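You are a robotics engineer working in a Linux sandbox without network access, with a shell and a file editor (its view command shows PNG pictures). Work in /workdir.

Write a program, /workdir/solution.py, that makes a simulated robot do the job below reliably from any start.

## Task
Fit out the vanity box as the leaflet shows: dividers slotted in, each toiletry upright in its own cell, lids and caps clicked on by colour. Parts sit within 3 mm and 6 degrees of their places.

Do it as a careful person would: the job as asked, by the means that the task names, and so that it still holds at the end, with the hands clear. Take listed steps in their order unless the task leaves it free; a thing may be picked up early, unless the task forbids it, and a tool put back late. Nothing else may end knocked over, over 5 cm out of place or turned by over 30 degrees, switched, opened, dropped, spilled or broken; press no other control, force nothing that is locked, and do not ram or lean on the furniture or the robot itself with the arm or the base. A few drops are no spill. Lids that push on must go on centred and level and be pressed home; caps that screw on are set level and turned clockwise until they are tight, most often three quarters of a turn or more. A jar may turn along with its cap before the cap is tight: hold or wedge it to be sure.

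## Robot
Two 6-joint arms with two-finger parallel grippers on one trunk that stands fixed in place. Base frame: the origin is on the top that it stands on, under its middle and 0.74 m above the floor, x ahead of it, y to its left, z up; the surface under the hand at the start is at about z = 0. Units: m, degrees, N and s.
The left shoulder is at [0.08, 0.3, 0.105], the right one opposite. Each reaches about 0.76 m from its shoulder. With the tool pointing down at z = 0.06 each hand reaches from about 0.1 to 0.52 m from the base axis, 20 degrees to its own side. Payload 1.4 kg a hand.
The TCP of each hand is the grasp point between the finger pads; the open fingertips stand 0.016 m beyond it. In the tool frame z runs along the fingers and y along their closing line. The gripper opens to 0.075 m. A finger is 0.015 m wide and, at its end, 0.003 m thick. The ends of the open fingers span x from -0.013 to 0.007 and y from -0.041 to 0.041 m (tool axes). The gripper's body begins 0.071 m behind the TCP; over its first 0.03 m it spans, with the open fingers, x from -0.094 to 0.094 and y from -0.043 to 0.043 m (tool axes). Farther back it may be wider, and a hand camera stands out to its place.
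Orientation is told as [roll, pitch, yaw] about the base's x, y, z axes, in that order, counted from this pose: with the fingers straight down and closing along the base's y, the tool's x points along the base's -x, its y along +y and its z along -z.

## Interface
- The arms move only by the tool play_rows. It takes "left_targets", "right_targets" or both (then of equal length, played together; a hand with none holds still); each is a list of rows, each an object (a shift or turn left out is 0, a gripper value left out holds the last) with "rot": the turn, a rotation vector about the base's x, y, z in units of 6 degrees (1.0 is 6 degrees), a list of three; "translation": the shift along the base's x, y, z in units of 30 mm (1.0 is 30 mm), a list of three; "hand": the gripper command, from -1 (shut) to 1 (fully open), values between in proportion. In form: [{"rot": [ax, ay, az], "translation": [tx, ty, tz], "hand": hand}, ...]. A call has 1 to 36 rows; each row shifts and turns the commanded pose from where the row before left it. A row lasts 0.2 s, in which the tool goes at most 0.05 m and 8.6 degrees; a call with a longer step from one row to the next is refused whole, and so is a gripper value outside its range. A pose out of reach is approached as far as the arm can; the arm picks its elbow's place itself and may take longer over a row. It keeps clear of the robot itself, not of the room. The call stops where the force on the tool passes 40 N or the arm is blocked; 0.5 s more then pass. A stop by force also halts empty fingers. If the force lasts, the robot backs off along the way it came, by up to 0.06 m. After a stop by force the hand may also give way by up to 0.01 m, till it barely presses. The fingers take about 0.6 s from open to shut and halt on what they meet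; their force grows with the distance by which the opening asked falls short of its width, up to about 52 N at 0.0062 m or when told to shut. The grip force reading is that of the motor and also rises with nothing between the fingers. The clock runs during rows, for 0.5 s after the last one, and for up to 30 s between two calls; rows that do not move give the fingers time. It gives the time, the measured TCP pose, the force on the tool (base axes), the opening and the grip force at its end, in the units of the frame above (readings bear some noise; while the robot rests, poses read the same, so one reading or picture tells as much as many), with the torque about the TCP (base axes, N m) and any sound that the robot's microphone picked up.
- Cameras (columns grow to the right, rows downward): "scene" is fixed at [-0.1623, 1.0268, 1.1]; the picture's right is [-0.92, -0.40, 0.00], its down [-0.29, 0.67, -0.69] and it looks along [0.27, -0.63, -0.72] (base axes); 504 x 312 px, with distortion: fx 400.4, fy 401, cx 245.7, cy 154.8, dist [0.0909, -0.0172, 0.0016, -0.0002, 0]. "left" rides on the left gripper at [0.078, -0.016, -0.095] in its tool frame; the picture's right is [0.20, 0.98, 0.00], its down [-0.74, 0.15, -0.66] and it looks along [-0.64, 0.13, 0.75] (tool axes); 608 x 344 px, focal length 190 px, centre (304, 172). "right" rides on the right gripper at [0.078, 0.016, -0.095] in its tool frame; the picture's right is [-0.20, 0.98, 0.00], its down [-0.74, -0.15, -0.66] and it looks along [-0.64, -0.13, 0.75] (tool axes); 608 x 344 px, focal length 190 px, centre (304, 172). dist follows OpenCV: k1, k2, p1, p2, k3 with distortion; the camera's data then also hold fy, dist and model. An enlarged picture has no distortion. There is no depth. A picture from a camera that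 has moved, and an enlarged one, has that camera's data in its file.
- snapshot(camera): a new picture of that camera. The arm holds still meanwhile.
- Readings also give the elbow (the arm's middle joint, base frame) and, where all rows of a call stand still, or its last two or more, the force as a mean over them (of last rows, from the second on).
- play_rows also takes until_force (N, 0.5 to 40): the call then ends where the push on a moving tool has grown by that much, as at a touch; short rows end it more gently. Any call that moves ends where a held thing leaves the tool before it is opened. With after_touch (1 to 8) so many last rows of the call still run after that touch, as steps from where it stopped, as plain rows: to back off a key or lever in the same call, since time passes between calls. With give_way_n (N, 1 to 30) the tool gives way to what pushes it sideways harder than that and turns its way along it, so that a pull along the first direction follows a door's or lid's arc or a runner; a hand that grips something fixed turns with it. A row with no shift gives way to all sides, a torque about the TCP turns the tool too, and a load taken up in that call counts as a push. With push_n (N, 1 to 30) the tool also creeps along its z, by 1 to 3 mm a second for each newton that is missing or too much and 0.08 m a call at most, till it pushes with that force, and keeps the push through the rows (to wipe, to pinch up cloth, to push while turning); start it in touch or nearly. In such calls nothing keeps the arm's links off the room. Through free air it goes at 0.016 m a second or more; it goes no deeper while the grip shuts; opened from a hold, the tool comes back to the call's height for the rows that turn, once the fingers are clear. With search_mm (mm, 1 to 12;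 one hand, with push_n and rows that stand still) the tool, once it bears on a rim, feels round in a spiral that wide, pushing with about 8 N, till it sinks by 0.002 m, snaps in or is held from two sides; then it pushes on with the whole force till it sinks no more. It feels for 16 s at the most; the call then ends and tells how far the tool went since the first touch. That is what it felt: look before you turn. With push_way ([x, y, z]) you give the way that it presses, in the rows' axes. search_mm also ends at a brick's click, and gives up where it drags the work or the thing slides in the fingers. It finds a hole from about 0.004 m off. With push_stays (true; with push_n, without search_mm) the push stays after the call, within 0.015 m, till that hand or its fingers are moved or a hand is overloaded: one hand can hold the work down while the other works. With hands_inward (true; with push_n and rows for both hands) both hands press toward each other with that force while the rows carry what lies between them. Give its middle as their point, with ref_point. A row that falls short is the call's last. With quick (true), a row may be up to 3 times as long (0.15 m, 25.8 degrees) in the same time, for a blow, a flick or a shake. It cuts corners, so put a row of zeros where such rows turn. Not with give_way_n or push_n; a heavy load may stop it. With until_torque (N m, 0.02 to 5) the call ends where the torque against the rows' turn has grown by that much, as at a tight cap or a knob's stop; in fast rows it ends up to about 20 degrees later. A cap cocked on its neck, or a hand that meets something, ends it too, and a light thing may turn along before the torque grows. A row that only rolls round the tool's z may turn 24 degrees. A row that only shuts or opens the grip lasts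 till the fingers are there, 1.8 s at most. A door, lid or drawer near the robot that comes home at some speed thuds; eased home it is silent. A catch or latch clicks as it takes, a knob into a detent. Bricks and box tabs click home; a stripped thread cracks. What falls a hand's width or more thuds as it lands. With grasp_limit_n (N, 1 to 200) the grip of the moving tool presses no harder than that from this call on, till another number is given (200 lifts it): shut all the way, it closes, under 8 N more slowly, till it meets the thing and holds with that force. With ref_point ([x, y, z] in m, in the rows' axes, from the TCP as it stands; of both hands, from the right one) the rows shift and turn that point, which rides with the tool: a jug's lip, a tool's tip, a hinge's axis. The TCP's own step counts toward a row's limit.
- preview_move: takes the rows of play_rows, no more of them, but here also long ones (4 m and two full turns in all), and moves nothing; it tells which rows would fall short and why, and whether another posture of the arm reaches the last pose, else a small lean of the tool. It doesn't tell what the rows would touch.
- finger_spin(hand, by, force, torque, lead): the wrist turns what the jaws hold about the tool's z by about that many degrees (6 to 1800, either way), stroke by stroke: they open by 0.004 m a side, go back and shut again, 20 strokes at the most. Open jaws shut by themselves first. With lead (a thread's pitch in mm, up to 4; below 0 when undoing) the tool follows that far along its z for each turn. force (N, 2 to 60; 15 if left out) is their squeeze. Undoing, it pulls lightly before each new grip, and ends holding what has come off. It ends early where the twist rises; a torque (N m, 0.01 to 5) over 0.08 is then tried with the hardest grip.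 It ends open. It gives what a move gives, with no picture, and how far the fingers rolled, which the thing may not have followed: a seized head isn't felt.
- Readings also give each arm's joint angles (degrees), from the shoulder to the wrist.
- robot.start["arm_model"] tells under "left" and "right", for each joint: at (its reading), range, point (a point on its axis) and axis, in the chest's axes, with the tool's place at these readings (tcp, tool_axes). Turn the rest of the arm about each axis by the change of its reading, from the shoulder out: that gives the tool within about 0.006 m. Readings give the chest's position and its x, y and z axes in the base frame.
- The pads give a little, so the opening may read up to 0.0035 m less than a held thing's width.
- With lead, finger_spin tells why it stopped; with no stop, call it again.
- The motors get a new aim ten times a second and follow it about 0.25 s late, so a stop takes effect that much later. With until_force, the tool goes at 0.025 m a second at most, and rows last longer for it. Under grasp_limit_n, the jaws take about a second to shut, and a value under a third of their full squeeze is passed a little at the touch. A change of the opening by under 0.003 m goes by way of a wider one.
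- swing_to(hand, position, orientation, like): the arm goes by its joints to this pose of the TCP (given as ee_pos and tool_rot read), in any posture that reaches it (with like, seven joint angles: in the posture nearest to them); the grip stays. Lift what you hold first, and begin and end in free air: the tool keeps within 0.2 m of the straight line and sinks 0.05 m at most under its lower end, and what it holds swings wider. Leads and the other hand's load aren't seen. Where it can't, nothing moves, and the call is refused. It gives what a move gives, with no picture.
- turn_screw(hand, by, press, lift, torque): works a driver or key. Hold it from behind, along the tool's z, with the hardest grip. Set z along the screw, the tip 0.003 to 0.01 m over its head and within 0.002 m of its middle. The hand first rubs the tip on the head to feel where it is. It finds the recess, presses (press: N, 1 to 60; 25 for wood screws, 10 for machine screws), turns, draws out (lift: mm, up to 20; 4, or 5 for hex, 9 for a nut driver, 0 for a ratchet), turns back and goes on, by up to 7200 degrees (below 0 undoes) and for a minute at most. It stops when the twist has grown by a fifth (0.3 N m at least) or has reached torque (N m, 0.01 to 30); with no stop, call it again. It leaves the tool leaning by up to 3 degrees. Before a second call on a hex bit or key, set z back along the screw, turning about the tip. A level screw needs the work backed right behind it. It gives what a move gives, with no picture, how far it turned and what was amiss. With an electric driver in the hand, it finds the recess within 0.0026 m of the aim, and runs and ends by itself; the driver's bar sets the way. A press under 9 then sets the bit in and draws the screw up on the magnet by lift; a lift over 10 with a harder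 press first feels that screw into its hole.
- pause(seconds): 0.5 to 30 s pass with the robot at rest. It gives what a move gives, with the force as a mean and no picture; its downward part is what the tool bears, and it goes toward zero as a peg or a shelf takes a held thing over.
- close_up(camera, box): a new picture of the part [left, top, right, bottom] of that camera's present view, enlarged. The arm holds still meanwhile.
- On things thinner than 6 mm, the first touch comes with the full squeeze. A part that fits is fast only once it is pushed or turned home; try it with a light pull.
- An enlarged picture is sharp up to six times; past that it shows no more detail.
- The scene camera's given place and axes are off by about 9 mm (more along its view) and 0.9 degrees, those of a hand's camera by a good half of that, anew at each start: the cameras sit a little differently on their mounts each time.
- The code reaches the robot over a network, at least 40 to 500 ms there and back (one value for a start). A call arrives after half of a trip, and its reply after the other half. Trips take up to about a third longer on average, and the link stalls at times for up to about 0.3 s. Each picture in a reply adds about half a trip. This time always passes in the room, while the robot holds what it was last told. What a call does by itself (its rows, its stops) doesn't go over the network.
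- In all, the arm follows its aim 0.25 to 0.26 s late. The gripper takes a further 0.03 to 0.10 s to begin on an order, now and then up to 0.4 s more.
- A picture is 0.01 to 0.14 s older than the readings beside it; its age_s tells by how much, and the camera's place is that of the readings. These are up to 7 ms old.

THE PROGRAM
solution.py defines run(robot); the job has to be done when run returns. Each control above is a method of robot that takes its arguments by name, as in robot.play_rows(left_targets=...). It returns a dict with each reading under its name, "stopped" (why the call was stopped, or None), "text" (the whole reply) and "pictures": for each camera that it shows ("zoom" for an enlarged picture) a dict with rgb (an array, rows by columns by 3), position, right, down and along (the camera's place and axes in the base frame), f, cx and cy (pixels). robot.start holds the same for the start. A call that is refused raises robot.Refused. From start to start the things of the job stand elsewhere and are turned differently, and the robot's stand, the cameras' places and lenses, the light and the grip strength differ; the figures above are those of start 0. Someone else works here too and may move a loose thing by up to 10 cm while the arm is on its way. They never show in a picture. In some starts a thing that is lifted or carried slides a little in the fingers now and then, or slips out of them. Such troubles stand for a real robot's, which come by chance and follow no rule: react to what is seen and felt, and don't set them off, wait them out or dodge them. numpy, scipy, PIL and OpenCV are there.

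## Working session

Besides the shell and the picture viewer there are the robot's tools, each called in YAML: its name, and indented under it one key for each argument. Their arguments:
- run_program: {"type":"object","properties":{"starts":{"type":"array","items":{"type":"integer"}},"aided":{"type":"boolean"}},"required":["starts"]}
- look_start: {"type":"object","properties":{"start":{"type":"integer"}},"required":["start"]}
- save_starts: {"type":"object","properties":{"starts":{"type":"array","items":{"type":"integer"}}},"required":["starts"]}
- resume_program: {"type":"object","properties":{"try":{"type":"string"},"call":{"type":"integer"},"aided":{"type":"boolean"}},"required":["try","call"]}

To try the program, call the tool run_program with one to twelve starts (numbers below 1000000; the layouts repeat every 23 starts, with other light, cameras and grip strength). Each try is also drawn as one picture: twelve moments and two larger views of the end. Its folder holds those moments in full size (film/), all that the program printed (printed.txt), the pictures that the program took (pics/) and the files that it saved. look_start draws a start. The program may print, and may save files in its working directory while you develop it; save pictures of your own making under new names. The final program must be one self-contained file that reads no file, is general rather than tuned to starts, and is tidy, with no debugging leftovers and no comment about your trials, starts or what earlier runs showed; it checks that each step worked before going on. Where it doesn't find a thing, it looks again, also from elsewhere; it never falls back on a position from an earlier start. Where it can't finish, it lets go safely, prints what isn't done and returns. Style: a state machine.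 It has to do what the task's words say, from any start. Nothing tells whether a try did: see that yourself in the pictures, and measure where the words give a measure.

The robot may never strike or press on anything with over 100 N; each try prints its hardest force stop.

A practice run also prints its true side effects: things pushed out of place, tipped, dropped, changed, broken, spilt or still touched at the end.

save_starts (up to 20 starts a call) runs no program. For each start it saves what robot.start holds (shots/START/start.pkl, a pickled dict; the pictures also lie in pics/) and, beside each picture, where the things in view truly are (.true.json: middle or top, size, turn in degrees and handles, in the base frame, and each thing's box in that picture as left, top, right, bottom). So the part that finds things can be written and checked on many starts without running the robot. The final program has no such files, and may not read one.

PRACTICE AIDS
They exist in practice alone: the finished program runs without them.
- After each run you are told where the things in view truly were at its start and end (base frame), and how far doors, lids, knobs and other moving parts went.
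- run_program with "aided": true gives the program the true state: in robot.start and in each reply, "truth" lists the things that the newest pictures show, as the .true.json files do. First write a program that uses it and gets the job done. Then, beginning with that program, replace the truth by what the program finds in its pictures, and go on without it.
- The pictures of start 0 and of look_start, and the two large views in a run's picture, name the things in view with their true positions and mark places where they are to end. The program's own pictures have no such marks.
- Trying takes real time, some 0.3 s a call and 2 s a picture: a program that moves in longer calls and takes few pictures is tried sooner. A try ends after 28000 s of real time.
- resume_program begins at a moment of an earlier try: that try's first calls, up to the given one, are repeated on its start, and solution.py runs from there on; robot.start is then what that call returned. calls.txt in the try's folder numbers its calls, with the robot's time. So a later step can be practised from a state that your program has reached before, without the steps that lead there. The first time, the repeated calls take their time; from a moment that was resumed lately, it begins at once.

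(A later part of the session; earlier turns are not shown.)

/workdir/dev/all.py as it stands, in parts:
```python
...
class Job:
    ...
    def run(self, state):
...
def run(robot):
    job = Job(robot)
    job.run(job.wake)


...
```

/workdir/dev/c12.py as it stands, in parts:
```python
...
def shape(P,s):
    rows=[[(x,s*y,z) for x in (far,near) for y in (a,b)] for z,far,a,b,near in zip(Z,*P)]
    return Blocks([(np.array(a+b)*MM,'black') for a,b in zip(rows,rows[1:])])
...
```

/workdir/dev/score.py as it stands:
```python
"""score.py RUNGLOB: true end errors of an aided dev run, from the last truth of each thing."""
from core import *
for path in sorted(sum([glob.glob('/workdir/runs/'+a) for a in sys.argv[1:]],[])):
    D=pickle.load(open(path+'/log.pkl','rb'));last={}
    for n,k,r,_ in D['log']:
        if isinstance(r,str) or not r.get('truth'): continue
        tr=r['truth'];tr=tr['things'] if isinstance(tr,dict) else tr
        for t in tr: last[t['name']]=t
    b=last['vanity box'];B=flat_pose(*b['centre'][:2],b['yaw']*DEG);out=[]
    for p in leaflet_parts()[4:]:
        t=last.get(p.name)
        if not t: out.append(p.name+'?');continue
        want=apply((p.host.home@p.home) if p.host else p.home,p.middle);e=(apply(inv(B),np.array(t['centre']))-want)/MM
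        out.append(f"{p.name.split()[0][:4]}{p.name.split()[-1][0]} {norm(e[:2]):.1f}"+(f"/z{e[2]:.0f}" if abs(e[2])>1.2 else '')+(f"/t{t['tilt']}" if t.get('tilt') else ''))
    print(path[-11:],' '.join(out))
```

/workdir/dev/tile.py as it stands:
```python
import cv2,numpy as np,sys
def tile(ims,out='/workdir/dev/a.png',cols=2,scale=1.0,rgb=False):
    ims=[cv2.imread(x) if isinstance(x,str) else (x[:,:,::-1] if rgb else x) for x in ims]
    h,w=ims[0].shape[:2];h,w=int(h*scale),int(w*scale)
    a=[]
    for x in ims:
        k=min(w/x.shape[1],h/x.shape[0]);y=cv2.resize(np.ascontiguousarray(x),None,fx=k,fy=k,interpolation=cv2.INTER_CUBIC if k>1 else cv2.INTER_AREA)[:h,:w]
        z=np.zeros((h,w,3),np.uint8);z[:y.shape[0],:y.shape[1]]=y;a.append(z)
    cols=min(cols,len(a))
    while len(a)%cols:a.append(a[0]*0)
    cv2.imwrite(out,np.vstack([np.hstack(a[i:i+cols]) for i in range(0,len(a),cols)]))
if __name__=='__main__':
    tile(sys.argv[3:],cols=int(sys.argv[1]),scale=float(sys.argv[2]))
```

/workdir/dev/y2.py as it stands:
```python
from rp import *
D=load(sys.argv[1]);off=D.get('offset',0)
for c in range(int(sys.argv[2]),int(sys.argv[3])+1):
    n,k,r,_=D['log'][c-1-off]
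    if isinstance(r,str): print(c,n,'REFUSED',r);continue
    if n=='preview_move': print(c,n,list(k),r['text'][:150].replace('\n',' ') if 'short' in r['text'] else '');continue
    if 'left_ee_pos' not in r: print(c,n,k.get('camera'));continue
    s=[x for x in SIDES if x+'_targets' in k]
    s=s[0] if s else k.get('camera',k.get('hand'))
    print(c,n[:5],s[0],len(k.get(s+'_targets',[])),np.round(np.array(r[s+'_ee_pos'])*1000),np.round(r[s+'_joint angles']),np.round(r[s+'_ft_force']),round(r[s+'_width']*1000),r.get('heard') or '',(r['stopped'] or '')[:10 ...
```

run_program:
  starts: [92,112,102,108,96,116,104,99]
  aided: true

```text
start 92: the program ran to its end; ended at 1323 s after 979 calls; force stops 0; side effects: none; picture: runs/045_start92/film.png
truly, at the start (base frame, m): vanity box middle [0.29, 0.154, 0.023], turned -177.0 degrees; long divider middle [0.163, 0.485, 0.025], turned -90.0 degrees; short divider middle [0.263, 0.485, 0.025], turned -90.0 degrees; long divider middle [0.213, 0.485, 0.025], turned -90.0 degrees; short divider middle [0.313, 0.485, 0.025], turned -90.0 degrees; rose water bottle middle [0.239, 0.615, 0.05], turned 179.0 degrees; hair oil bottle middle [0.298, 0.321, 0.047], turned 95.0 degrees; talc tin middle [0.593, 0.497, 0.051], turned -33.0 degrees; cotton bud tub middle [0.304, -0.298, 0.022], turned 176.0 degrees; sandal soap carton middle [0.491, -0.2, 0.033], turned -85.0 degrees; henna carton middle [0.477, -0.073, 0.038], turned 84.0 degrees; cold cream pot middle [0.371, -0.276, 0.028], turned 2.0 degrees; face clay pot middle [0.35, -0.152, 0.036], turned -175.0 degrees; rose water cap middle [0.26, -0.269, 0.012], turned 180.0 degrees; cold cream lid middle [0.095, -0.011, 0.007], turned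 -15.0 degrees; balm lid middle [0.194, -0.131, 0.015], turned 152.0 degrees
truly, at the end (base frame, m): vanity box middle [0.29, 0.154, 0.023], turned -177.0 degrees; long divider middle [0.292, 0.126, 0.027], turned -177.0 degrees; short divider middle [0.321, 0.156, 0.027], turned 93.0 degrees; long divider middle [0.288, 0.183, 0.027], turned -177.0 degrees; short divider middle [0.259, 0.152, 0.027], turned 93.0 degrees; rose water bottle middle [0.357, 0.1, 0.052], turned 51.0 degrees; hair oil bottle middle [0.293, 0.098, 0.057], turned 93.0 degrees; talc tin middle [0.231, 0.094, 0.061], turned -56.0 degrees; cotton bud tub middle [0.353, 0.157, 0.05], turned 67.0 degrees; sandal soap carton middle [0.29, 0.153, 0.043], turned 3.0 degrees; henna carton middle [0.227, 0.151, 0.048], turned -178.0 degrees; cold cream pot middle [0.349, 0.214, 0.038], turned 14.0 degrees; balm pot middle [0.287, 0.211, 0.038], turned 99.0 degrees; face clay pot middle [0.225, 0.207, 0.038], turned 130.0 degrees; rose water cap middle [0.357, 0.1, 0.092], turned -63.0 degrees; hair oil cap middle [0.293, 0.098, 0.102], turned 6.0 degrees
The vanity box is fitted out.
calls 979 pics 239 real 2108 cpu 181 MB 472

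start 112: the program ran to its end; ended at 1235 s after 974 calls; force stops 0; side effects: none; picture: runs/045_start112/film.png
truly, at the start (base frame, m): vanity box middle [0.291, 0.172, 0.023], turned -90.0 degrees; long divider middle [0.213, 0.435, 0.025], turned -90.0 degrees; short divider middle [0.313, 0.435, 0.025], turned -90.0 degrees; long divider middle [0.263, 0.435, 0.025], turned -90.0 degrees; short divider middle [0.363, 0.435, 0.025], turned -90.0 degrees; rose water bottle middle [0.589, 0.496, 0.042], turned -163.0 degrees; hair oil bottle middle [0.145, 0.528, 0.047], turned -15.0 degrees; talc tin middle [0.478, 0.095, 0.051], turned 171.0 degrees; cotton bud tub middle [0.1, 0.111, 0.04], turned 94.0 degrees; sandal soap carton middle [0.445, -0.272, 0.041], turned 148.0 degrees; henna carton middle [0.305, -0.065, 0.046], turned -20.0 degrees; cold cream pot middle [0.489, -0.191, 0.036], turned -48.0 degrees; balm pot middle [0.252, -0.335, 0.028], turned -79.0 degrees; face clay pot middle [0.34, -0.173, 0.036], turned 43.0 degrees; rose water cap middle [0.267, -0.256, 0.018], turned 54.0 degrees; hair oil cap middle [0.262, -0.18, 0.018], turned 109.0 degrees
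truly, at the end (base frame, m): vanity box middle [0.291, 0.172, 0.023], turned -90.0 degrees; long divider middle [0.32, 0.172, 0.027], turned 90.0 degrees; short divider middle [0.291, 0.204, 0.027], turned -180.0 degrees; long divider middle [0.263, 0.172, 0.027], turned 90.0 degrees; short divider middle [0.291, 0.14, 0.027], turned -180.0 degrees; rose water bottle middle [0.349, 0.235, 0.052], turned -141.0 degrees; hair oil bottle middle [0.348, 0.172, 0.057], turned -177.0 degrees; talc tin middle [0.348, 0.109, 0.061], turned 170.0 degrees; cotton bud tub middle [0.291, 0.235, 0.05], turned 166.0 degrees; sandal soap carton middle [0.291, 0.173, 0.043], turned -91.0 degrees; henna carton middle [0.29, 0.108, 0.048], turned 91.0 degrees; cold cream pot middle [0.235, 0.235, 0.038], turned -54.0 degrees; balm pot middle [0.235, 0.172, 0.038], turned -104.0 degrees; face clay pot middle [0.234, 0.109, 0.038], turned 69.0 degrees; rose water cap middle [0.349, 0.235, 0.092], turned 84.0 degrees; hair oil cap middle [0.348, 0.172, 0.102], turned 22.0 degrees
put_on, face clay lid: the part does not show in the fingers
The vanity box is fitted out.
calls 974 pics 246 real 2013 cpu 169 MB 493

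start 102: the program ran to its end; ended at 1667 s after 1064 calls; force stops 0; side effects: none; picture: runs/045_start102/film.png
truly, at the start (base frame, m): vanity box middle [0.323, 0.181, 0.023], turned 27.0 degrees; long divider middle [0.208, 0.479, 0.025], turned -86.0 degrees; short divider middle [0.308, 0.485, 0.025], turned -86.0 degrees; long divider middle [0.258, 0.482, 0.025], turned -86.0 degrees; short divider middle [0.358, 0.488, 0.025], turned -86.0 degrees; rose water bottle middle [0.404, 0.521, 0.05], turned -105.0 degrees; hair oil bottle middle [0.333, 0.705, 0.021], turned 3.0 degrees; cotton bud tub middle [0.243, 0.012, 0.022], turned -159.0 degrees; sandal soap carton middle [0.36, -0.183, 0.041], turned -161.0 degrees; henna carton middle [0.641, -0.14, 0.038], turned 131.0 degrees; cold cream pot middle [0.304, -0.371, 0.028], turned 69.0 degrees; balm pot middle [0.371, -0.278, 0.036], turned -28.0 degrees; face clay pot middle [0.093, -0.103, 0.028], turned -68.0 degrees; rose water cap middle [0.285, -0.24, 0.018], turned -107.0 degrees; hair oil cap middle [0.298, -0.165, 0.018], turned -90.0 degrees; cold cream lid middle [0.179, -0.075, 0.013], turned -14.0 degrees
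truly, at the end (base frame, m): vanity box middle [0.323, 0.181, 0.023], turned 27.0 degrees; long divider middle [0.31, 0.207, 0.027], turned -153.0 degrees; short divider middle [0.295, 0.167, 0.027], turned 117.0 degrees; long divider middle [0.335, 0.156, 0.027], turned -153.0 degrees; short divider middle [0.351, 0.195, 0.027], turned -63.0 degrees; rose water bottle middle [0.241, 0.203, 0.052], turned -41.0 degrees; hair oil bottle middle [0.297, 0.232, 0.057], turned -119.0 degrees; talc tin middle [0.352, 0.26, 0.061], turned -124.0 degrees; cotton bud tub middle [0.266, 0.153, 0.05], turned 105.0 degrees; sandal soap carton middle [0.321, 0.182, 0.043], turned -152.0 degrees; henna carton middle [0.378, 0.21, 0.048], turned -153.0 degrees; cold cream pot middle [0.292, 0.102, 0.038], turned 126.0 degrees; balm pot middle [0.35, 0.132, 0.038], turned 85.0 degrees; face clay pot middle [0.405, 0.161, 0.038], turned 0.0 degrees; rose water cap middle [0.241, 0.203, 0.092], turned 11.0 degrees; hair oil cap middle [0.297, 0.232, 0.102], turned -46.0 degrees
The vanity box is fitted out.
calls 1064 pics 246 real 2540 cpu 188 MB 454

start 108: the program ran to its end; ended at 1571 s after 970 calls; force stops 0; side effects: none; picture: runs/045_start108/film.png
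truly, at the start (base frame, m): vanity box middle [0.315, 0.206, 0.023], turned -95.0 degrees; long divider middle [0.163, 0.485, 0.025], turned -90.0 degrees; short divider middle [0.263, 0.485, 0.025], turned -90.0 degrees; long divider middle [0.213, 0.485, 0.025], turned -90.0 degrees; short divider middle [0.313, 0.485, 0.025], turned -90.0 degrees; rose water bottle middle [0.351, 0.393, 0.05], turned -92.0 degrees; hair oil bottle middle [0.073, 0.488, 0.047], turned -119.0 degrees; talc tin middle [0.589, 0.465, 0.051], turned -84.0 degrees; cotton bud tub middle [0.101, 0.039, 0.04], turned 92.0 degrees; sandal soap carton middle [0.432, -0.335, 0.033], turned 179.0 degrees; henna carton middle [0.37, 0.043, 0.042], turned -95.0 degrees; cold cream pot middle [0.135, -0.214, 0.036], turned -126.0 degrees; balm pot middle [0.079, -0.074, 0.028], turned 136.0 degrees; face clay pot middle [0.508, -0.222, 0.028], turned 60.0 degrees; rose water cap middle [0.26, -0.241, 0.018], turned -59.0 degrees; hair oil cap middle [0.248, -0.072, 0.018], turned -114.0 degrees
truly, at the end (base frame, m): vanity box middle [0.315, 0.206, 0.023], turned -95.0 degrees; long divider middle [0.344, 0.203, 0.027], turned 85.0 degrees; short divider middle [0.318, 0.237, 0.027], turned 175.0 degrees; long divider middle [0.286, 0.208, 0.027], turned 85.0 degrees; short divider middle [0.312, 0.174, 0.027], turned 175.0 degrees; rose water bottle middle [0.377, 0.263, 0.052], turned -151.0 degrees; hair oil bottle middle [0.372, 0.199, 0.057], turned 55.0 degrees; talc tin middle [0.366, 0.139, 0.061], turned 177.0 degrees; cotton bud tub middle [0.321, 0.269, 0.05], turned -63.0 degrees; sandal soap carton middle [0.315, 0.206, 0.043], turned -95.0 degrees; henna carton middle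 [0.309, 0.143, 0.048], turned -95.0 degrees; cold cream pot middle [0.264, 0.274, 0.038], turned -157.0 degrees; balm pot middle [0.258, 0.211, 0.038], turned -12.0 degrees; face clay pot middle [0.252, 0.149, 0.038], turned 74.0 degrees; rose water cap middle [0.377, 0.263, 0.092], turned -23.0 degrees; hair oil cap middle [0.372, 0.199, 0.102], turned -94.0 degrees
The vanity box is fitted out.
calls 970 pics 242 real 2459 cpu 175 MB 494

start 96: the program ran to its end; ended at 1258 s after 965 calls; force stops 0; side effects: none; picture: runs/045_start96/film.png
truly, at the start (base frame, m): vanity box middle [0.398, 0.124, 0.023], turned -88.0 degrees; long divider middle [0.213, 0.435, 0.025], turned -90.0 degrees; short divider middle [0.313, 0.435, 0.025], turned -90.0 degrees; long divider middle [0.263, 0.435, 0.025], turned -90.0 degrees; short divider middle [0.363, 0.435, 0.025], turned -90.0 degrees; rose water bottle middle [0.312, 0.253, 0.043], turned 179.0 degrees; hair oil bottle middle [0.433, 0.49, 0.055], turned -108.0 degrees; talc tin middle [0.589, 0.395, 0.051], turned 12.0 degrees; cotton bud tub middle [0.307, -0.1, 0.048], turned -172.0 degrees; sandal soap carton middle [0.496, -0.16, 0.041], turned 134.0 degrees; henna carton middle [0.473, -0.084, 0.046], turned -68.0 degrees; cold cream pot middle [0.123, 0.083, 0.028], turned 68.0 degrees; balm pot middle [0.365, -0.332, 0.028], turned 57.0 degrees; face clay pot middle [0.372, -0.181, 0.036], turned -172.0 degrees; rose water cap middle [0.304, -0.311, 0.013], turned -15.0 degrees; hair oil cap middle [0.296, -0.193, 0.018], turned 39.0 degrees
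truly, at the end (base frame, m): vanity box middle [0.398, 0.123, 0.023], turned -88.0 degrees; long divider middle [0.426, 0.125, 0.027], turned 92.0 degrees; short divider middle [0.397, 0.155, 0.027], turned -178.0 degrees; long divider middle [0.369, 0.123, 0.027], turned 92.0 degrees; short divider middle [0.399, 0.092, 0.027], turned -178.0 degrees; rose water bottle middle [0.452, 0.189, 0.052], turned -61.0 degrees; hair oil bottle middle [0.454, 0.125, 0.057], turned -161.0 degrees; talc tin middle [0.459, 0.063, 0.061], turned -35.0 degrees; cotton bud tub middle [0.397, 0.187, 0.05], turned -118.0 degrees; sandal soap carton middle [0.398, 0.124, 0.043], turned -88.0 degrees; henna carton middle [0.399, 0.06, 0.048], turned -89.0 degrees; cold cream pot middle [0.338, 0.185, 0.038], turned -1.0 degrees; balm pot middle [0.342, 0.122, 0.038], turned 75.0 degrees; face clay pot middle [0.344, 0.059, 0.038], turned 74.0 degrees; rose water cap middle [0.452, 0.189, 0.092], turned 94.0 degrees; hair oil cap middle [0.454, 0.125, 0.102], turned 68.0 degrees
slot_in, short divider: it sticks in its slots
The vanity box is fitted out.
calls 965 pics 243 real 2147 cpu 162 MB 456

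start 116: the program ran to its end; ended at 1242 s after 965 calls; force stops 0; side effects: none; picture: runs/045_start116/film.png
truly, at the start (base frame, m): vanity box middle [0.294, -0.012, 0.023], turned -93.0 degrees; long divider middle [0.163, 0.285, 0.025], turned -90.0 degrees; short divider middle [0.263, 0.285, 0.025], turned -90.0 degrees; long divider middle [0.213, 0.285, 0.025], turned -90.0 degrees; short divider middle [0.313, 0.285, 0.025], turned -90.0 degrees; rose water bottle middle [0.125, 0.492, 0.042], turned 111.0 degrees; hair oil bottle middle [0.356, 0.376, 0.055], turned 111.0 degrees; talc tin middle [0.098, 0.102, 0.051], turned -125.0 degrees; cotton bud tub middle [0.437, -0.11, 0.04], turned 9.0 degrees; sandal soap carton middle [0.476, -0.298, 0.037], turned -101.0 degrees; henna carton middle [0.377, -0.226, 0.046], turned 70.0 degrees; cold cream pot middle [0.076, -0.068, 0.028], turned 92.0 degrees; balm pot middle [0.063, -0.465, 0.028], turned 111.0 degrees; face clay pot middle [0.564, -0.356, 0.028], turned 74.0 degrees; rose water cap middle [0.268, -0.412, 0.018], turned -54.0 degrees; hair oil cap middle [0.224, -0.251, 0.018], turned -36.0 degrees
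truly, at the end (base frame, m): vanity box middle [0.294, -0.011, 0.023], turned -93.0 degrees; long divider middle [0.323, -0.013, 0.027], turned -93.0 degrees; short divider middle [0.295, 0.02, 0.027], turned -3.0 degrees; long divider middle [0.266, -0.01, 0.027], turned -92.0 degrees; short divider middle [0.293, -0.043, 0.027], turned -3.0 degrees; rose water bottle middle [0.354, 0.049, 0.052], turned 61.0 degrees; hair oil bottle middle [0.351, -0.014, 0.057], turned 13.0 degrees; talc tin middle [0.348, -0.077, 0.061], turned -122.0 degrees; cotton bud tub middle [0.297, 0.051, 0.05], turned -102.0 degrees; sandal soap carton middle [0.294, -0.011, 0.043], turned -93.0 degrees; henna carton middle [0.291, -0.075, 0.048], turned 87.0 degrees; cold cream pot middle [0.24, 0.055, 0.038], turned -42.0 degrees; balm pot middle [0.237, -0.009, 0.038], turned 31.0 degrees; face clay pot middle [0.235, -0.072, 0.038], turned 107.0 degrees; rose water cap middle [0.354, 0.049, 0.092], turned 92.0 degrees; hair oil cap middle [0.351, -0.014, 0.102], turned -28.0 degrees
slot_in, long divider: it sticks in its slots
The vanity box is fitted out.
calls 965 pics 248 real 2108 cpu 175 MB 442

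start 104: the program ran to its end; ended at 1652 s after 1261 calls; force stops 0; side effects: none; picture: runs/045_start104/film.png
truly, at the start (base frame, m): vanity box middle [0.362, 0.118, 0.023], turned -162.0 degrees; long divider middle [0.195, 0.436, 0.025], turned -87.0 degrees; short divider middle [0.295, 0.441, 0.025], turned -87.0 degrees; long divider middle [0.245, 0.438, 0.025], turned -87.0 degrees; short divider middle [0.345, 0.443, 0.025], turned -87.0 degrees; rose water bottle middle [0.382, 0.571, 0.05], turned 103.0 degrees; hair oil bottle middle [0.467, 0.506, 0.055], turned -62.0 degrees; talc tin middle [0.254, 0.25, 0.022], turned -12.0 degrees; cotton bud tub middle [0.166, 0.046, 0.04], turned 163.0 degrees; sandal soap carton middle [0.491, -0.181, 0.041], turned 171.0 degrees; henna carton middle [0.533, -0.303, 0.042], turned -51.0 degrees; cold cream pot middle [0.309, -0.057, 0.036], turned -25.0 degrees; balm pot middle [0.543, -0.394, 0.028], turned 51.0 degrees; face clay pot middle [0.425, -0.256, 0.036], turned -70.0 degrees; rose water cap middle [0.326, -0.356, 0.01], turned 76.0 degrees; hair oil cap middle [0.279, -0.155, 0.018], turned -27.0 degrees
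truly, at the end (base frame, m): vanity box middle [0.362, 0.118, 0.023], turned -162.0 degrees; long divider middle [0.371, 0.091, 0.027], turned -163.0 degrees; short divider middle [0.392, 0.127, 0.027], turned 108.0 degrees; long divider middle [0.353, 0.145, 0.027], turned -162.0 degrees; short divider middle [0.332, 0.108, 0.027], turned 108.0 degrees; rose water bottle middle [0.439, 0.082, 0.052], turned 31.0 degrees; hair oil bottle middle [0.378, 0.065, 0.057], turned -124.0 degrees; talc tin middle [0.32, 0.045, 0.061], turned 90.0 degrees; cotton bud tub middle [0.421, 0.137, 0.05], turned 47.0 degrees; sandal soap carton middle [0.361, 0.118, 0.043], turned -162.0 degrees; henna carton middle [0.301, 0.1, 0.048], turned 17.0 degrees; rose water cap middle [0.439, 0.082, 0.092], turned -143.0 degrees; hair oil cap middle [0.378, 0.065, 0.102], turned 66.0 degrees; balm lid middle [0.345, 0.172, 0.064], turned -133.0 degrees; face clay lid middle [0.286, 0.153, 0.064], turned -112.0 degrees; vanity box parts board middle [0.327, 0.443, 0.009], turned -86.0 degrees
   [909] stopped: stopped in row 7 (left hand): the held thing left the tool; the commanded pose is now the measured one
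carry, balm pot: stopped in row 7 (left hand): the held thing left the tool; the commanded pose is now the measured one
   [972] stopped: stopped in row 10 (right hand): the held thing left the tool; the commanded pose is now the measured one
carry, face clay pot: stopped in row 10 (right hand): the held thing left the tool; the commanded pose is now the measured one
The vanity box is fitted out.
calls 1261 pics 293 real 2735 cpu 249 MB 465

start 99: the program ran to its end; ended at 1407 s after 1107 calls; force stops 0; side effects: none; picture: runs/045_start99/film.png
truly, at the start (base frame, m): vanity box middle [0.364, 0.069, 0.023], turned 161.0 degrees; long divider middle [0.194, 0.379, 0.025], turned -90.0 degrees; short divider middle [0.294, 0.379, 0.025], turned -90.0 degrees; long divider middle [0.244, 0.379, 0.025], turned -90.0 degrees; short divider middle [0.344, 0.38, 0.025], turned -90.0 degrees; rose water bottle middle [0.328, 0.248, 0.05], turned -166.0 degrees; hair oil bottle middle [0.435, 0.482, 0.055], turned -128.0 degrees; talc tin middle [0.45, 0.368, 0.059], turned 44.0 degrees; cotton bud tub middle [0.567, -0.273, 0.022], turned -85.0 degrees; sandal soap carton middle [0.371, -0.17, 0.041], turned 58.0 degrees; henna carton middle [0.212, -0.444, 0.038], turned -42.0 degrees; cold cream pot middle [0.389, -0.38, 0.028], turned 88.0 degrees; balm pot middle [0.383, -0.275, 0.036], turned -14.0 degrees; face clay pot middle [0.303, -0.383, 0.028], turned 31.0 degrees; rose water cap middle [0.283, -0.282, 0.018], turned 127.0 degrees; hair oil cap middle [0.263, -0.235, 0.018], turned -96.0 degrees
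truly, at the end (base frame, m): vanity box middle [0.364, 0.069, 0.023], turned 161.0 degrees; long divider middle [0.355, 0.042, 0.027], turned 161.0 degrees; short divider middle [0.394, 0.059, 0.027], turned 71.0 degrees; long divider middle [0.373, 0.096, 0.027], turned 161.0 degrees; short divider middle [0.335, 0.08, 0.027], turned 71.0 degrees; rose water bottle middle [0.406, -0.006, 0.052], turned 175.0 degrees; hair oil bottle middle [0.346, 0.014, 0.057], turned -175.0 degrees; talc tin middle [0.286, 0.036, 0.061], turned 19.0 degrees; cotton bud tub middle [0.424, 0.048, 0.05], turned 129.0 degrees; sandal soap carton middle [0.364, 0.068, 0.043], turned 161.0 degrees; henna carton middle [0.305, 0.09, 0.048], turned 162.0 degrees; cold cream pot middle [0.443, 0.103, 0.038], turned 153.0 degrees; balm pot middle [0.382, 0.123, 0.038], turned -35.0 degrees; face clay pot middle [0.323, 0.144, 0.038], turned 63.0 degrees; rose water cap middle [0.406, -0.006, 0.092], turned -66.0 degrees; hair oil cap middle [0.346, 0.014, 0.102], turned 66.0 degrees
   [773] stopped: stopped in row 5 (left hand): the held thing left the tool; the commanded pose is now the measured one
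grasp, cold cream pot: stopped in row 5 (left hand): the held thing left the tool; the commanded pose is now the measured one
The vanity box is fitted out.
calls 1107 pics 261 real 2303 cpu 199 MB 434
```

```bash
cd /workdir/dev; python3 score.py '045_start*' 2>&1 | cut -c1-250; python3 y5.py '045_start*' | cut -c1-200; cd ..; grep -E "TROUBLE|second look|SHORT|wedged|box moved|== seek" runs/045_start*/say.txt | cut -c6-170
```

```text
45_start102 roseb 0.2 hairb 0.2 talct 1.3 hairc 0.2 rosec 0.2 cottt 1.1 sandc 2.2 hennc 1.2 coldp 0.8 balmp 2.1 facep 2.2 coldl 210.1/z-50/t18 balm lid? face clay lid?
45_start104 roseb 1.4 hairb 2.0 talct 0.7 hairc 2.0 rosec 1.4 cottt 1.0 sandc 1.0 hennc 1.8 coldp 1.0 balmp 0.6 facep 1.6 cold cream lid? balm lid? face clay lid?
45_start108 roseb 0.8 hairb 2.0 talct 0.8 hairc 2.0 rosec 0.8 cottt 0.6 sandc 0.0 hennc 0.6 coldp 0.4 balmp 0.2 facep 1.1 cold cream lid? balm lid? face clay lid?
45_start112 roseb 1.0 hairb 0.0 talct 0.0 hairc 0.0 rosec 1.0 cottt 0.0 sandc 1.0 hennc 1.4 coldp 1.0 balmp 1.0 facep 0.0 coldl 307.7/z-56 balm lid? face clay lid?
45_start116 roseb 0.2 hairb 0.1 talct 0.4 hairc 0.1 rosec 0.2 cottt 1.0 sandc 0.0 hennc 1.1 coldp 0.4 balmp 1.0 facep 1.6 cold cream lid? balm lid? face clay lid?
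045_start92 roseb 1.2 hairb 0.9 talct 1.0 hairc 0.9 rosec 1.2 cottt 0.3 sandc 1.0 hennc 0.3 coldp 1.0 balmp 0.1 facep 1.1 coldl 340.2/z-56 balml 354.3/z-48 face clay lid?
045_start96 roseb 1.3 hairb 1.0 talct 2.1 hairc 1.0 rosec 1.3 cottt 1.6 sandc 1.0 hennc 1.2 coldp 1.3 balmp 1.4 facep 1.2 cold cream lid? balm lid? face clay lid?
045_start99 roseb 1.2 hairb 1.2 talct 0.4 hairc 1.2 rosec 1.2 cottt 0.7 sandc 1.0 hennc 0.7 coldp 1.1 balmp 0.6 facep 0.6 coldl 369.2/z-48 balm lid? face clay lid?
45_start102
45_start104
   151 -> 152 grasp long divider | rose water bottle [2. 2. 0.] tilt 0 open
   439 -> 440 release talc tin | cotton bud tub [-1. -1.  1.] tilt 0 
45_start108
45_start112
45_start116
045_start92
045_start96
045_start99
045_start104/say.txt:[463] second look talc tin True [ 2.6  1.   0.1 -0.   0.  -0. ] TRUE [-2.7 -0.9 -0. ]
045_start104/say.txt:[778] second look henna carton True [-1.6  1.1 -0.6 -0.3  0.1  0.6] TRUE [ 1.5 -2.   0. ]
045_start104/say.txt:[909] TROUBLE stopped in row 7 (left hand): the held thing left the tool; the commanded pose is now the measured one
045_start104/say.txt:[910] == seek t=1212
045_start104/say.txt:[972] TROUBLE stopped in row 10 (right hand): the held thing left the tool; the commanded pose is now the measured one
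045_start104/say.txt:[973] == seek t=1289
045_start104/say.txt:[1088] == seek t=1435
045_start104/say.txt:[1261] second look hair oil bottle True [-1.6  0.5 -0.4 -0.1  0.1  0. ] TRUE [ 1.2 -1.6 -4. ]
045_start112/say.txt:[651] second look henna carton True [-1.4  0.  -0.5 -0.2 -0.3 -0.3] TRUE [-0. -2.  0.]
045_start112/say.txt:[913] TROUBLE the part does not show in the fingers
045_start116/say.txt:[185] TROUBLE it sticks in its slots
045_start116/say.txt:[189] box moved 0.0006
045_start116/say.txt:[826] == seek t=1057
045_start96/say.txt:[223] TROUBLE it sticks in its slots
045_start96/say.txt:[227] box moved 0.001
045_start99/say.txt:[356] second look rose water bottle True [-1.4 -2.3  0.4  0.  -0.  -0. ] TRUE [ 0.1  2.8 -0. ]
045_start99/say.txt:[773] TROUBLE stopped in row 5 (left hand): the held thing left the tool; the commanded pose is now the measured one
045_start99/say.txt:[777] == seek t=994
```

```bash
cd /workdir; ls runs/045_start104 runs/045_start104/film | head -40; python3 -c "
from PIL import Image
print(Image.open('runs/045_start104/film.png').size)"; cat dev/score.py
```

```text
runs/045_start104:
calls.txt
film
film.png
log.pkl
pics
pics.bin
printed.txt
say.txt
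solution.py

runs/045_start104/film:
00_0s.png
01_47s.png
02_104s.png
03_154s.png
04_244s.png
05_386s.png
06_531s.png
07_831s.png
08_977s.png
09_1155s.png
10_1419s.png
11_1652s.png
(1280, 1000)
"""score.py RUNGLOB: true end errors of an aided dev run, from the last truth of each thing."""
from core import *
for path in sorted(sum([glob.glob('/workdir/runs/'+a) for a in sys.argv[1:]],[])):
    D=pickle.load(open(path+'/log.pkl','rb'));last={}
    for n,k,r,_ in D['log']:
        if isinstance(r,str) or not r.get('truth'): continue
        tr=r['truth'];tr=tr['things'] if isinstance(tr,dict) else tr
        for t in tr: last[t['name']]=t
    b=last['vanity box'];B=flat_pose(*b['centre'][:2],b['yaw']*DEG);out=[]
    for p in leaflet_parts()[4:]:
        t=last.get(p.name)
        if not t: out.append(p.name+'?');continue
        want=apply((p.host.home@p.home) if p.host else p.home,p.middle);e=(apply(inv(B),np.array(t['centre']))-want)/MM
        out.append(f"{p.name.split()[0][:4]}{p.name.split()[-1][0]} {norm(e[:2]):.1f}"+(f"/z{e[2]:.0f}" if abs(e[2])>1.2 else '')+(f"/t{t['tilt']}" if t.get('tilt') else ''))
    print(path[-11:],' '.join(out))
```

View /workdir/runs/045_start104/film.png

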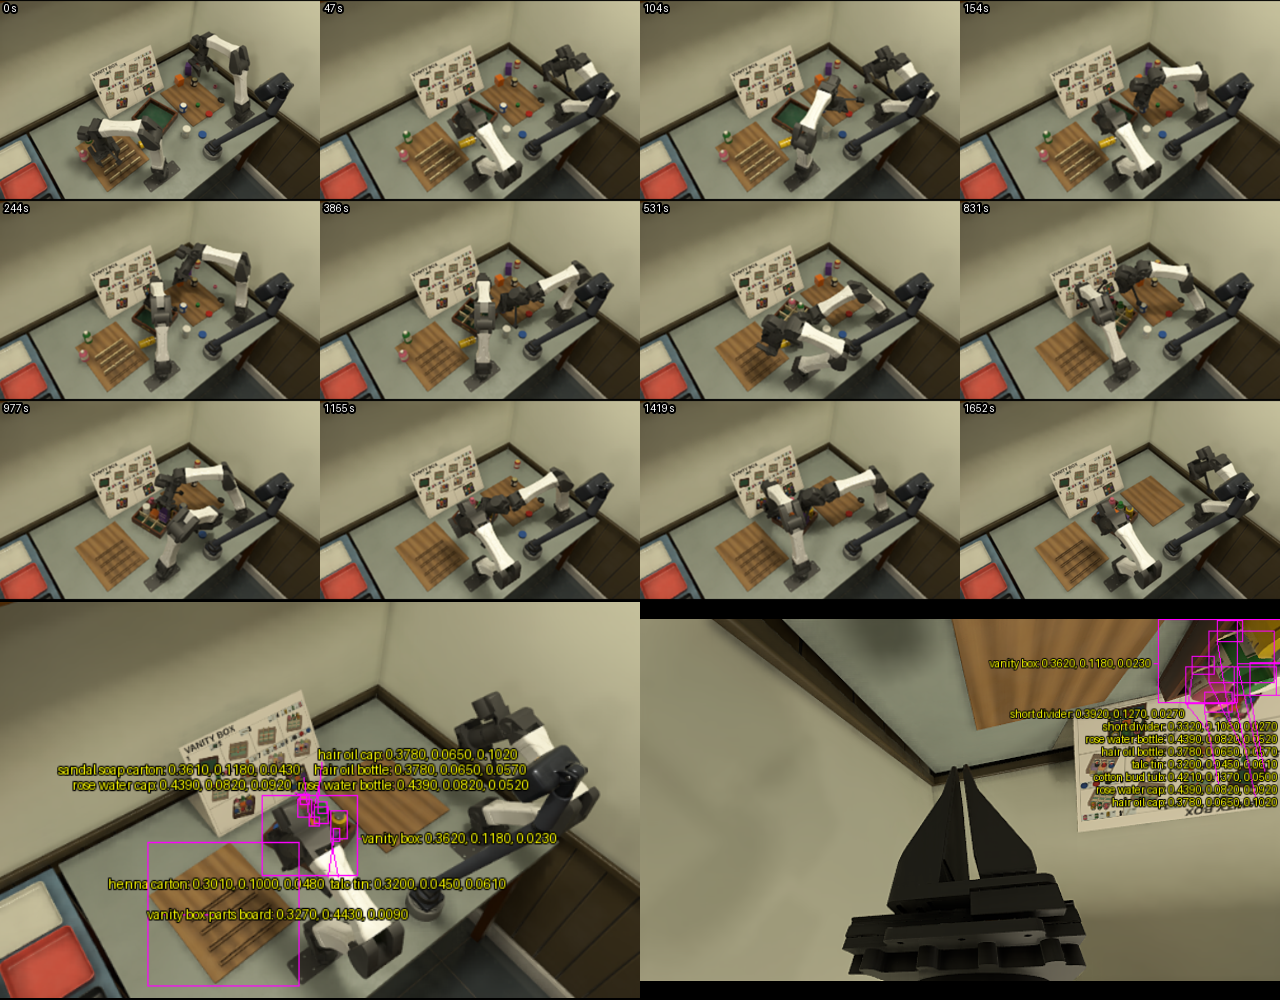

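```bash
cd /workdir; ls runs/045_start104/pics | tail -8; cat > dev/endviews.py <<'EOF'
"""endviews.py RUNGLOB: one of the review's enlarged pictures for each run."""
import sys,glob,cv2,numpy as np,re
from tile import tile
ims=[]
for d in sorted(glob.glob('/workdir/runs/'+sys.argv[1])):
    fs=sorted(glob.glob(d+'/pics/*.png')+glob.glob(d+'/pics/*.jpg'),key=lambda f:int(re.match(r'\d+',f.split('/')[-1])[0]))
    i=cv2.imread(fs[-int(sys.argv[2]) if len(sys.argv)>2 else -1]);s=min(500/i.shape[1],284/i.shape[0]);i=cv2.resize(i,None,fx=s,fy=s,interpolation=cv2.INTER_AREA)
    c=np.zeros((284,500,3),np.uint8);c[:i.shape[0],:i.shape[1]]=np.uint8(255*(i[:284,:500]/255)**.7);cv2.putText(c,d.split('start')[-1],(5,20),0,.7,(255,255,0),2);ims.append(c[...,::-1])
tile(ims,cols=3,rgb=True)
EOF
cd dev; python3 endviews.py '045_start*'; cat y4.py; python3 y2.py 045_start104 905 911 | cut -c1-220;  python3 y4.py 045_start104 903 925 "balm pot" | cut -c1-200 | head -12; python3 y4.py 045_start104 966 990 "face clay pot" | cut -c1-200 | head; python3 y4.py 045_start99 768 790 "cold cream pot" | cut -c1-200 | head
```

```text
991_zoom.json
991_zoom.png
992_zoom.json
992_zoom.png
993_zoom.json
993_zoom.png
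994_zoom.json
994_zoom.png
from core import *
D=pickle.load(open('/workdir/runs/%s/log.pkl'%sys.argv[1],'rb'))
for i in range(int(sys.argv[2])-1,int(sys.argv[3])):
    n,k,r,_=D['log'][i]
    if isinstance(r,str) or not r.get('truth'): print(i+1,n);continue
    tr=r['truth'];tr=tr['things'] if isinstance(tr,dict) else tr
    print(i+1,n,[(t['name'][:10],t['centre'],t.get('tilt')) for t in tr if any(x in t['name'] for x in sys.argv[4:])])
905 play_ l 1 [166.  40.  52.] [ 66.   4.   0. 116.  50.  89.   7.] [0. 1. 2.] 42  
906 preview_move ['left_targets'] 
907 play_ l 5 [167.  40.  71.] [ 66.   4.   0. 112.  54.  89.   7.] [ 1. -0. -3.] 42  
908 preview_move ['left_targets'] 
909 play_ l 36 [178.  44. 133.] [ 63.   2.   0. 100.  68.  90.  13.] [ 1. -2.  2.] 0  stopped in row 7 (left hand): the held thing left the tool; the commanded pose is now the measured o
910 play_ l 1 [178.  44. 133.] [ 63.   2.   0. 100.  68.  90.  13.] [-0. -2.  1.] 0  
911 preview_move ['left_targets'] 
903 play_rows [('balm pot', [0.177, 0.048, 0.028], 0)]
904 play_rows [('balm pot', [0.177, 0.048, 0.028], 0)]
905 play_rows [('balm pot', [0.176, 0.047, 0.028], 0)]
906 preview_move [('balm pot', [0.176, 0.047, 0.028], 0)]
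907 play_rows [('balm pot', [0.176, 0.046, 0.046], 0)]
908 preview_move [('balm pot', [0.176, 0.046, 0.046], 0)]
909 play_rows [('balm pot', [0.187, 0.056, 0.028], 0)]
910 play_rows [('balm pot', [0.187, 0.056, 0.028], 0)]
911 preview_move [('balm pot', [0.187, 0.056, 0.028], 0)]
912 play_rows [('balm pot', [0.187, 0.056, 0.028], 0)]
913 snapshot [('balm pot', [0.187, 0.056, 0.028], 0)]
914 preview_move [('balm pot', [0.187, 0.056, 0.028], 0)]
966 play_rows [('face clay ', [0.425, -0.255, 0.036], 0)]
967 preview_move [('face clay ', [0.425, -0.255, 0.036], 0)]
968 play_rows [('face clay ', [0.427, -0.256, 0.055], 0)]
969 preview_move [('face clay ', [0.427, -0.256, 0.055], 0)]
970 play_rows [('face clay ', [0.428, -0.256, 0.055], 0)]
971 preview_move [('face clay ', [0.428, -0.256, 0.055], 0)]
972 play_rows [('face clay ', [0.43, -0.248, 0.036], 0)]
973 play_rows [('face clay ', [0.43, -0.248, 0.036], 0)]
974 preview_move [('face clay ', [0.43, -0.248, 0.036], 0)]
975 play_rows [('face clay ', [0.43, -0.248, 0.036], 0)]
768 preview_move [('cold cream', [0.119, 0.054, 0.028], 0)]
769 play_rows [('cold cream', [0.119, 0.054, 0.028], 0)]
770 play_rows [('cold cream', [0.119, 0.054, 0.028], 0)]
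771 play_rows [('cold cream', [0.118, 0.055, 0.028], 0)]
772 preview_move [('cold cream', [0.118, 0.055, 0.028], 0)]
773 play_rows [('cold cream', [0.117, 0.055, 0.028], 0)]
774 play_rows [('cold cream', [0.117, 0.055, 0.028], 0)]
775 play_rows [('cold cream', [0.117, 0.055, 0.028], 0)]
776 preview_move [('cold cream', [0.117, 0.055, 0.028], 0)]
777 play_rows [('cold cream', [0.117, 0.055, 0.028], 0)]
```

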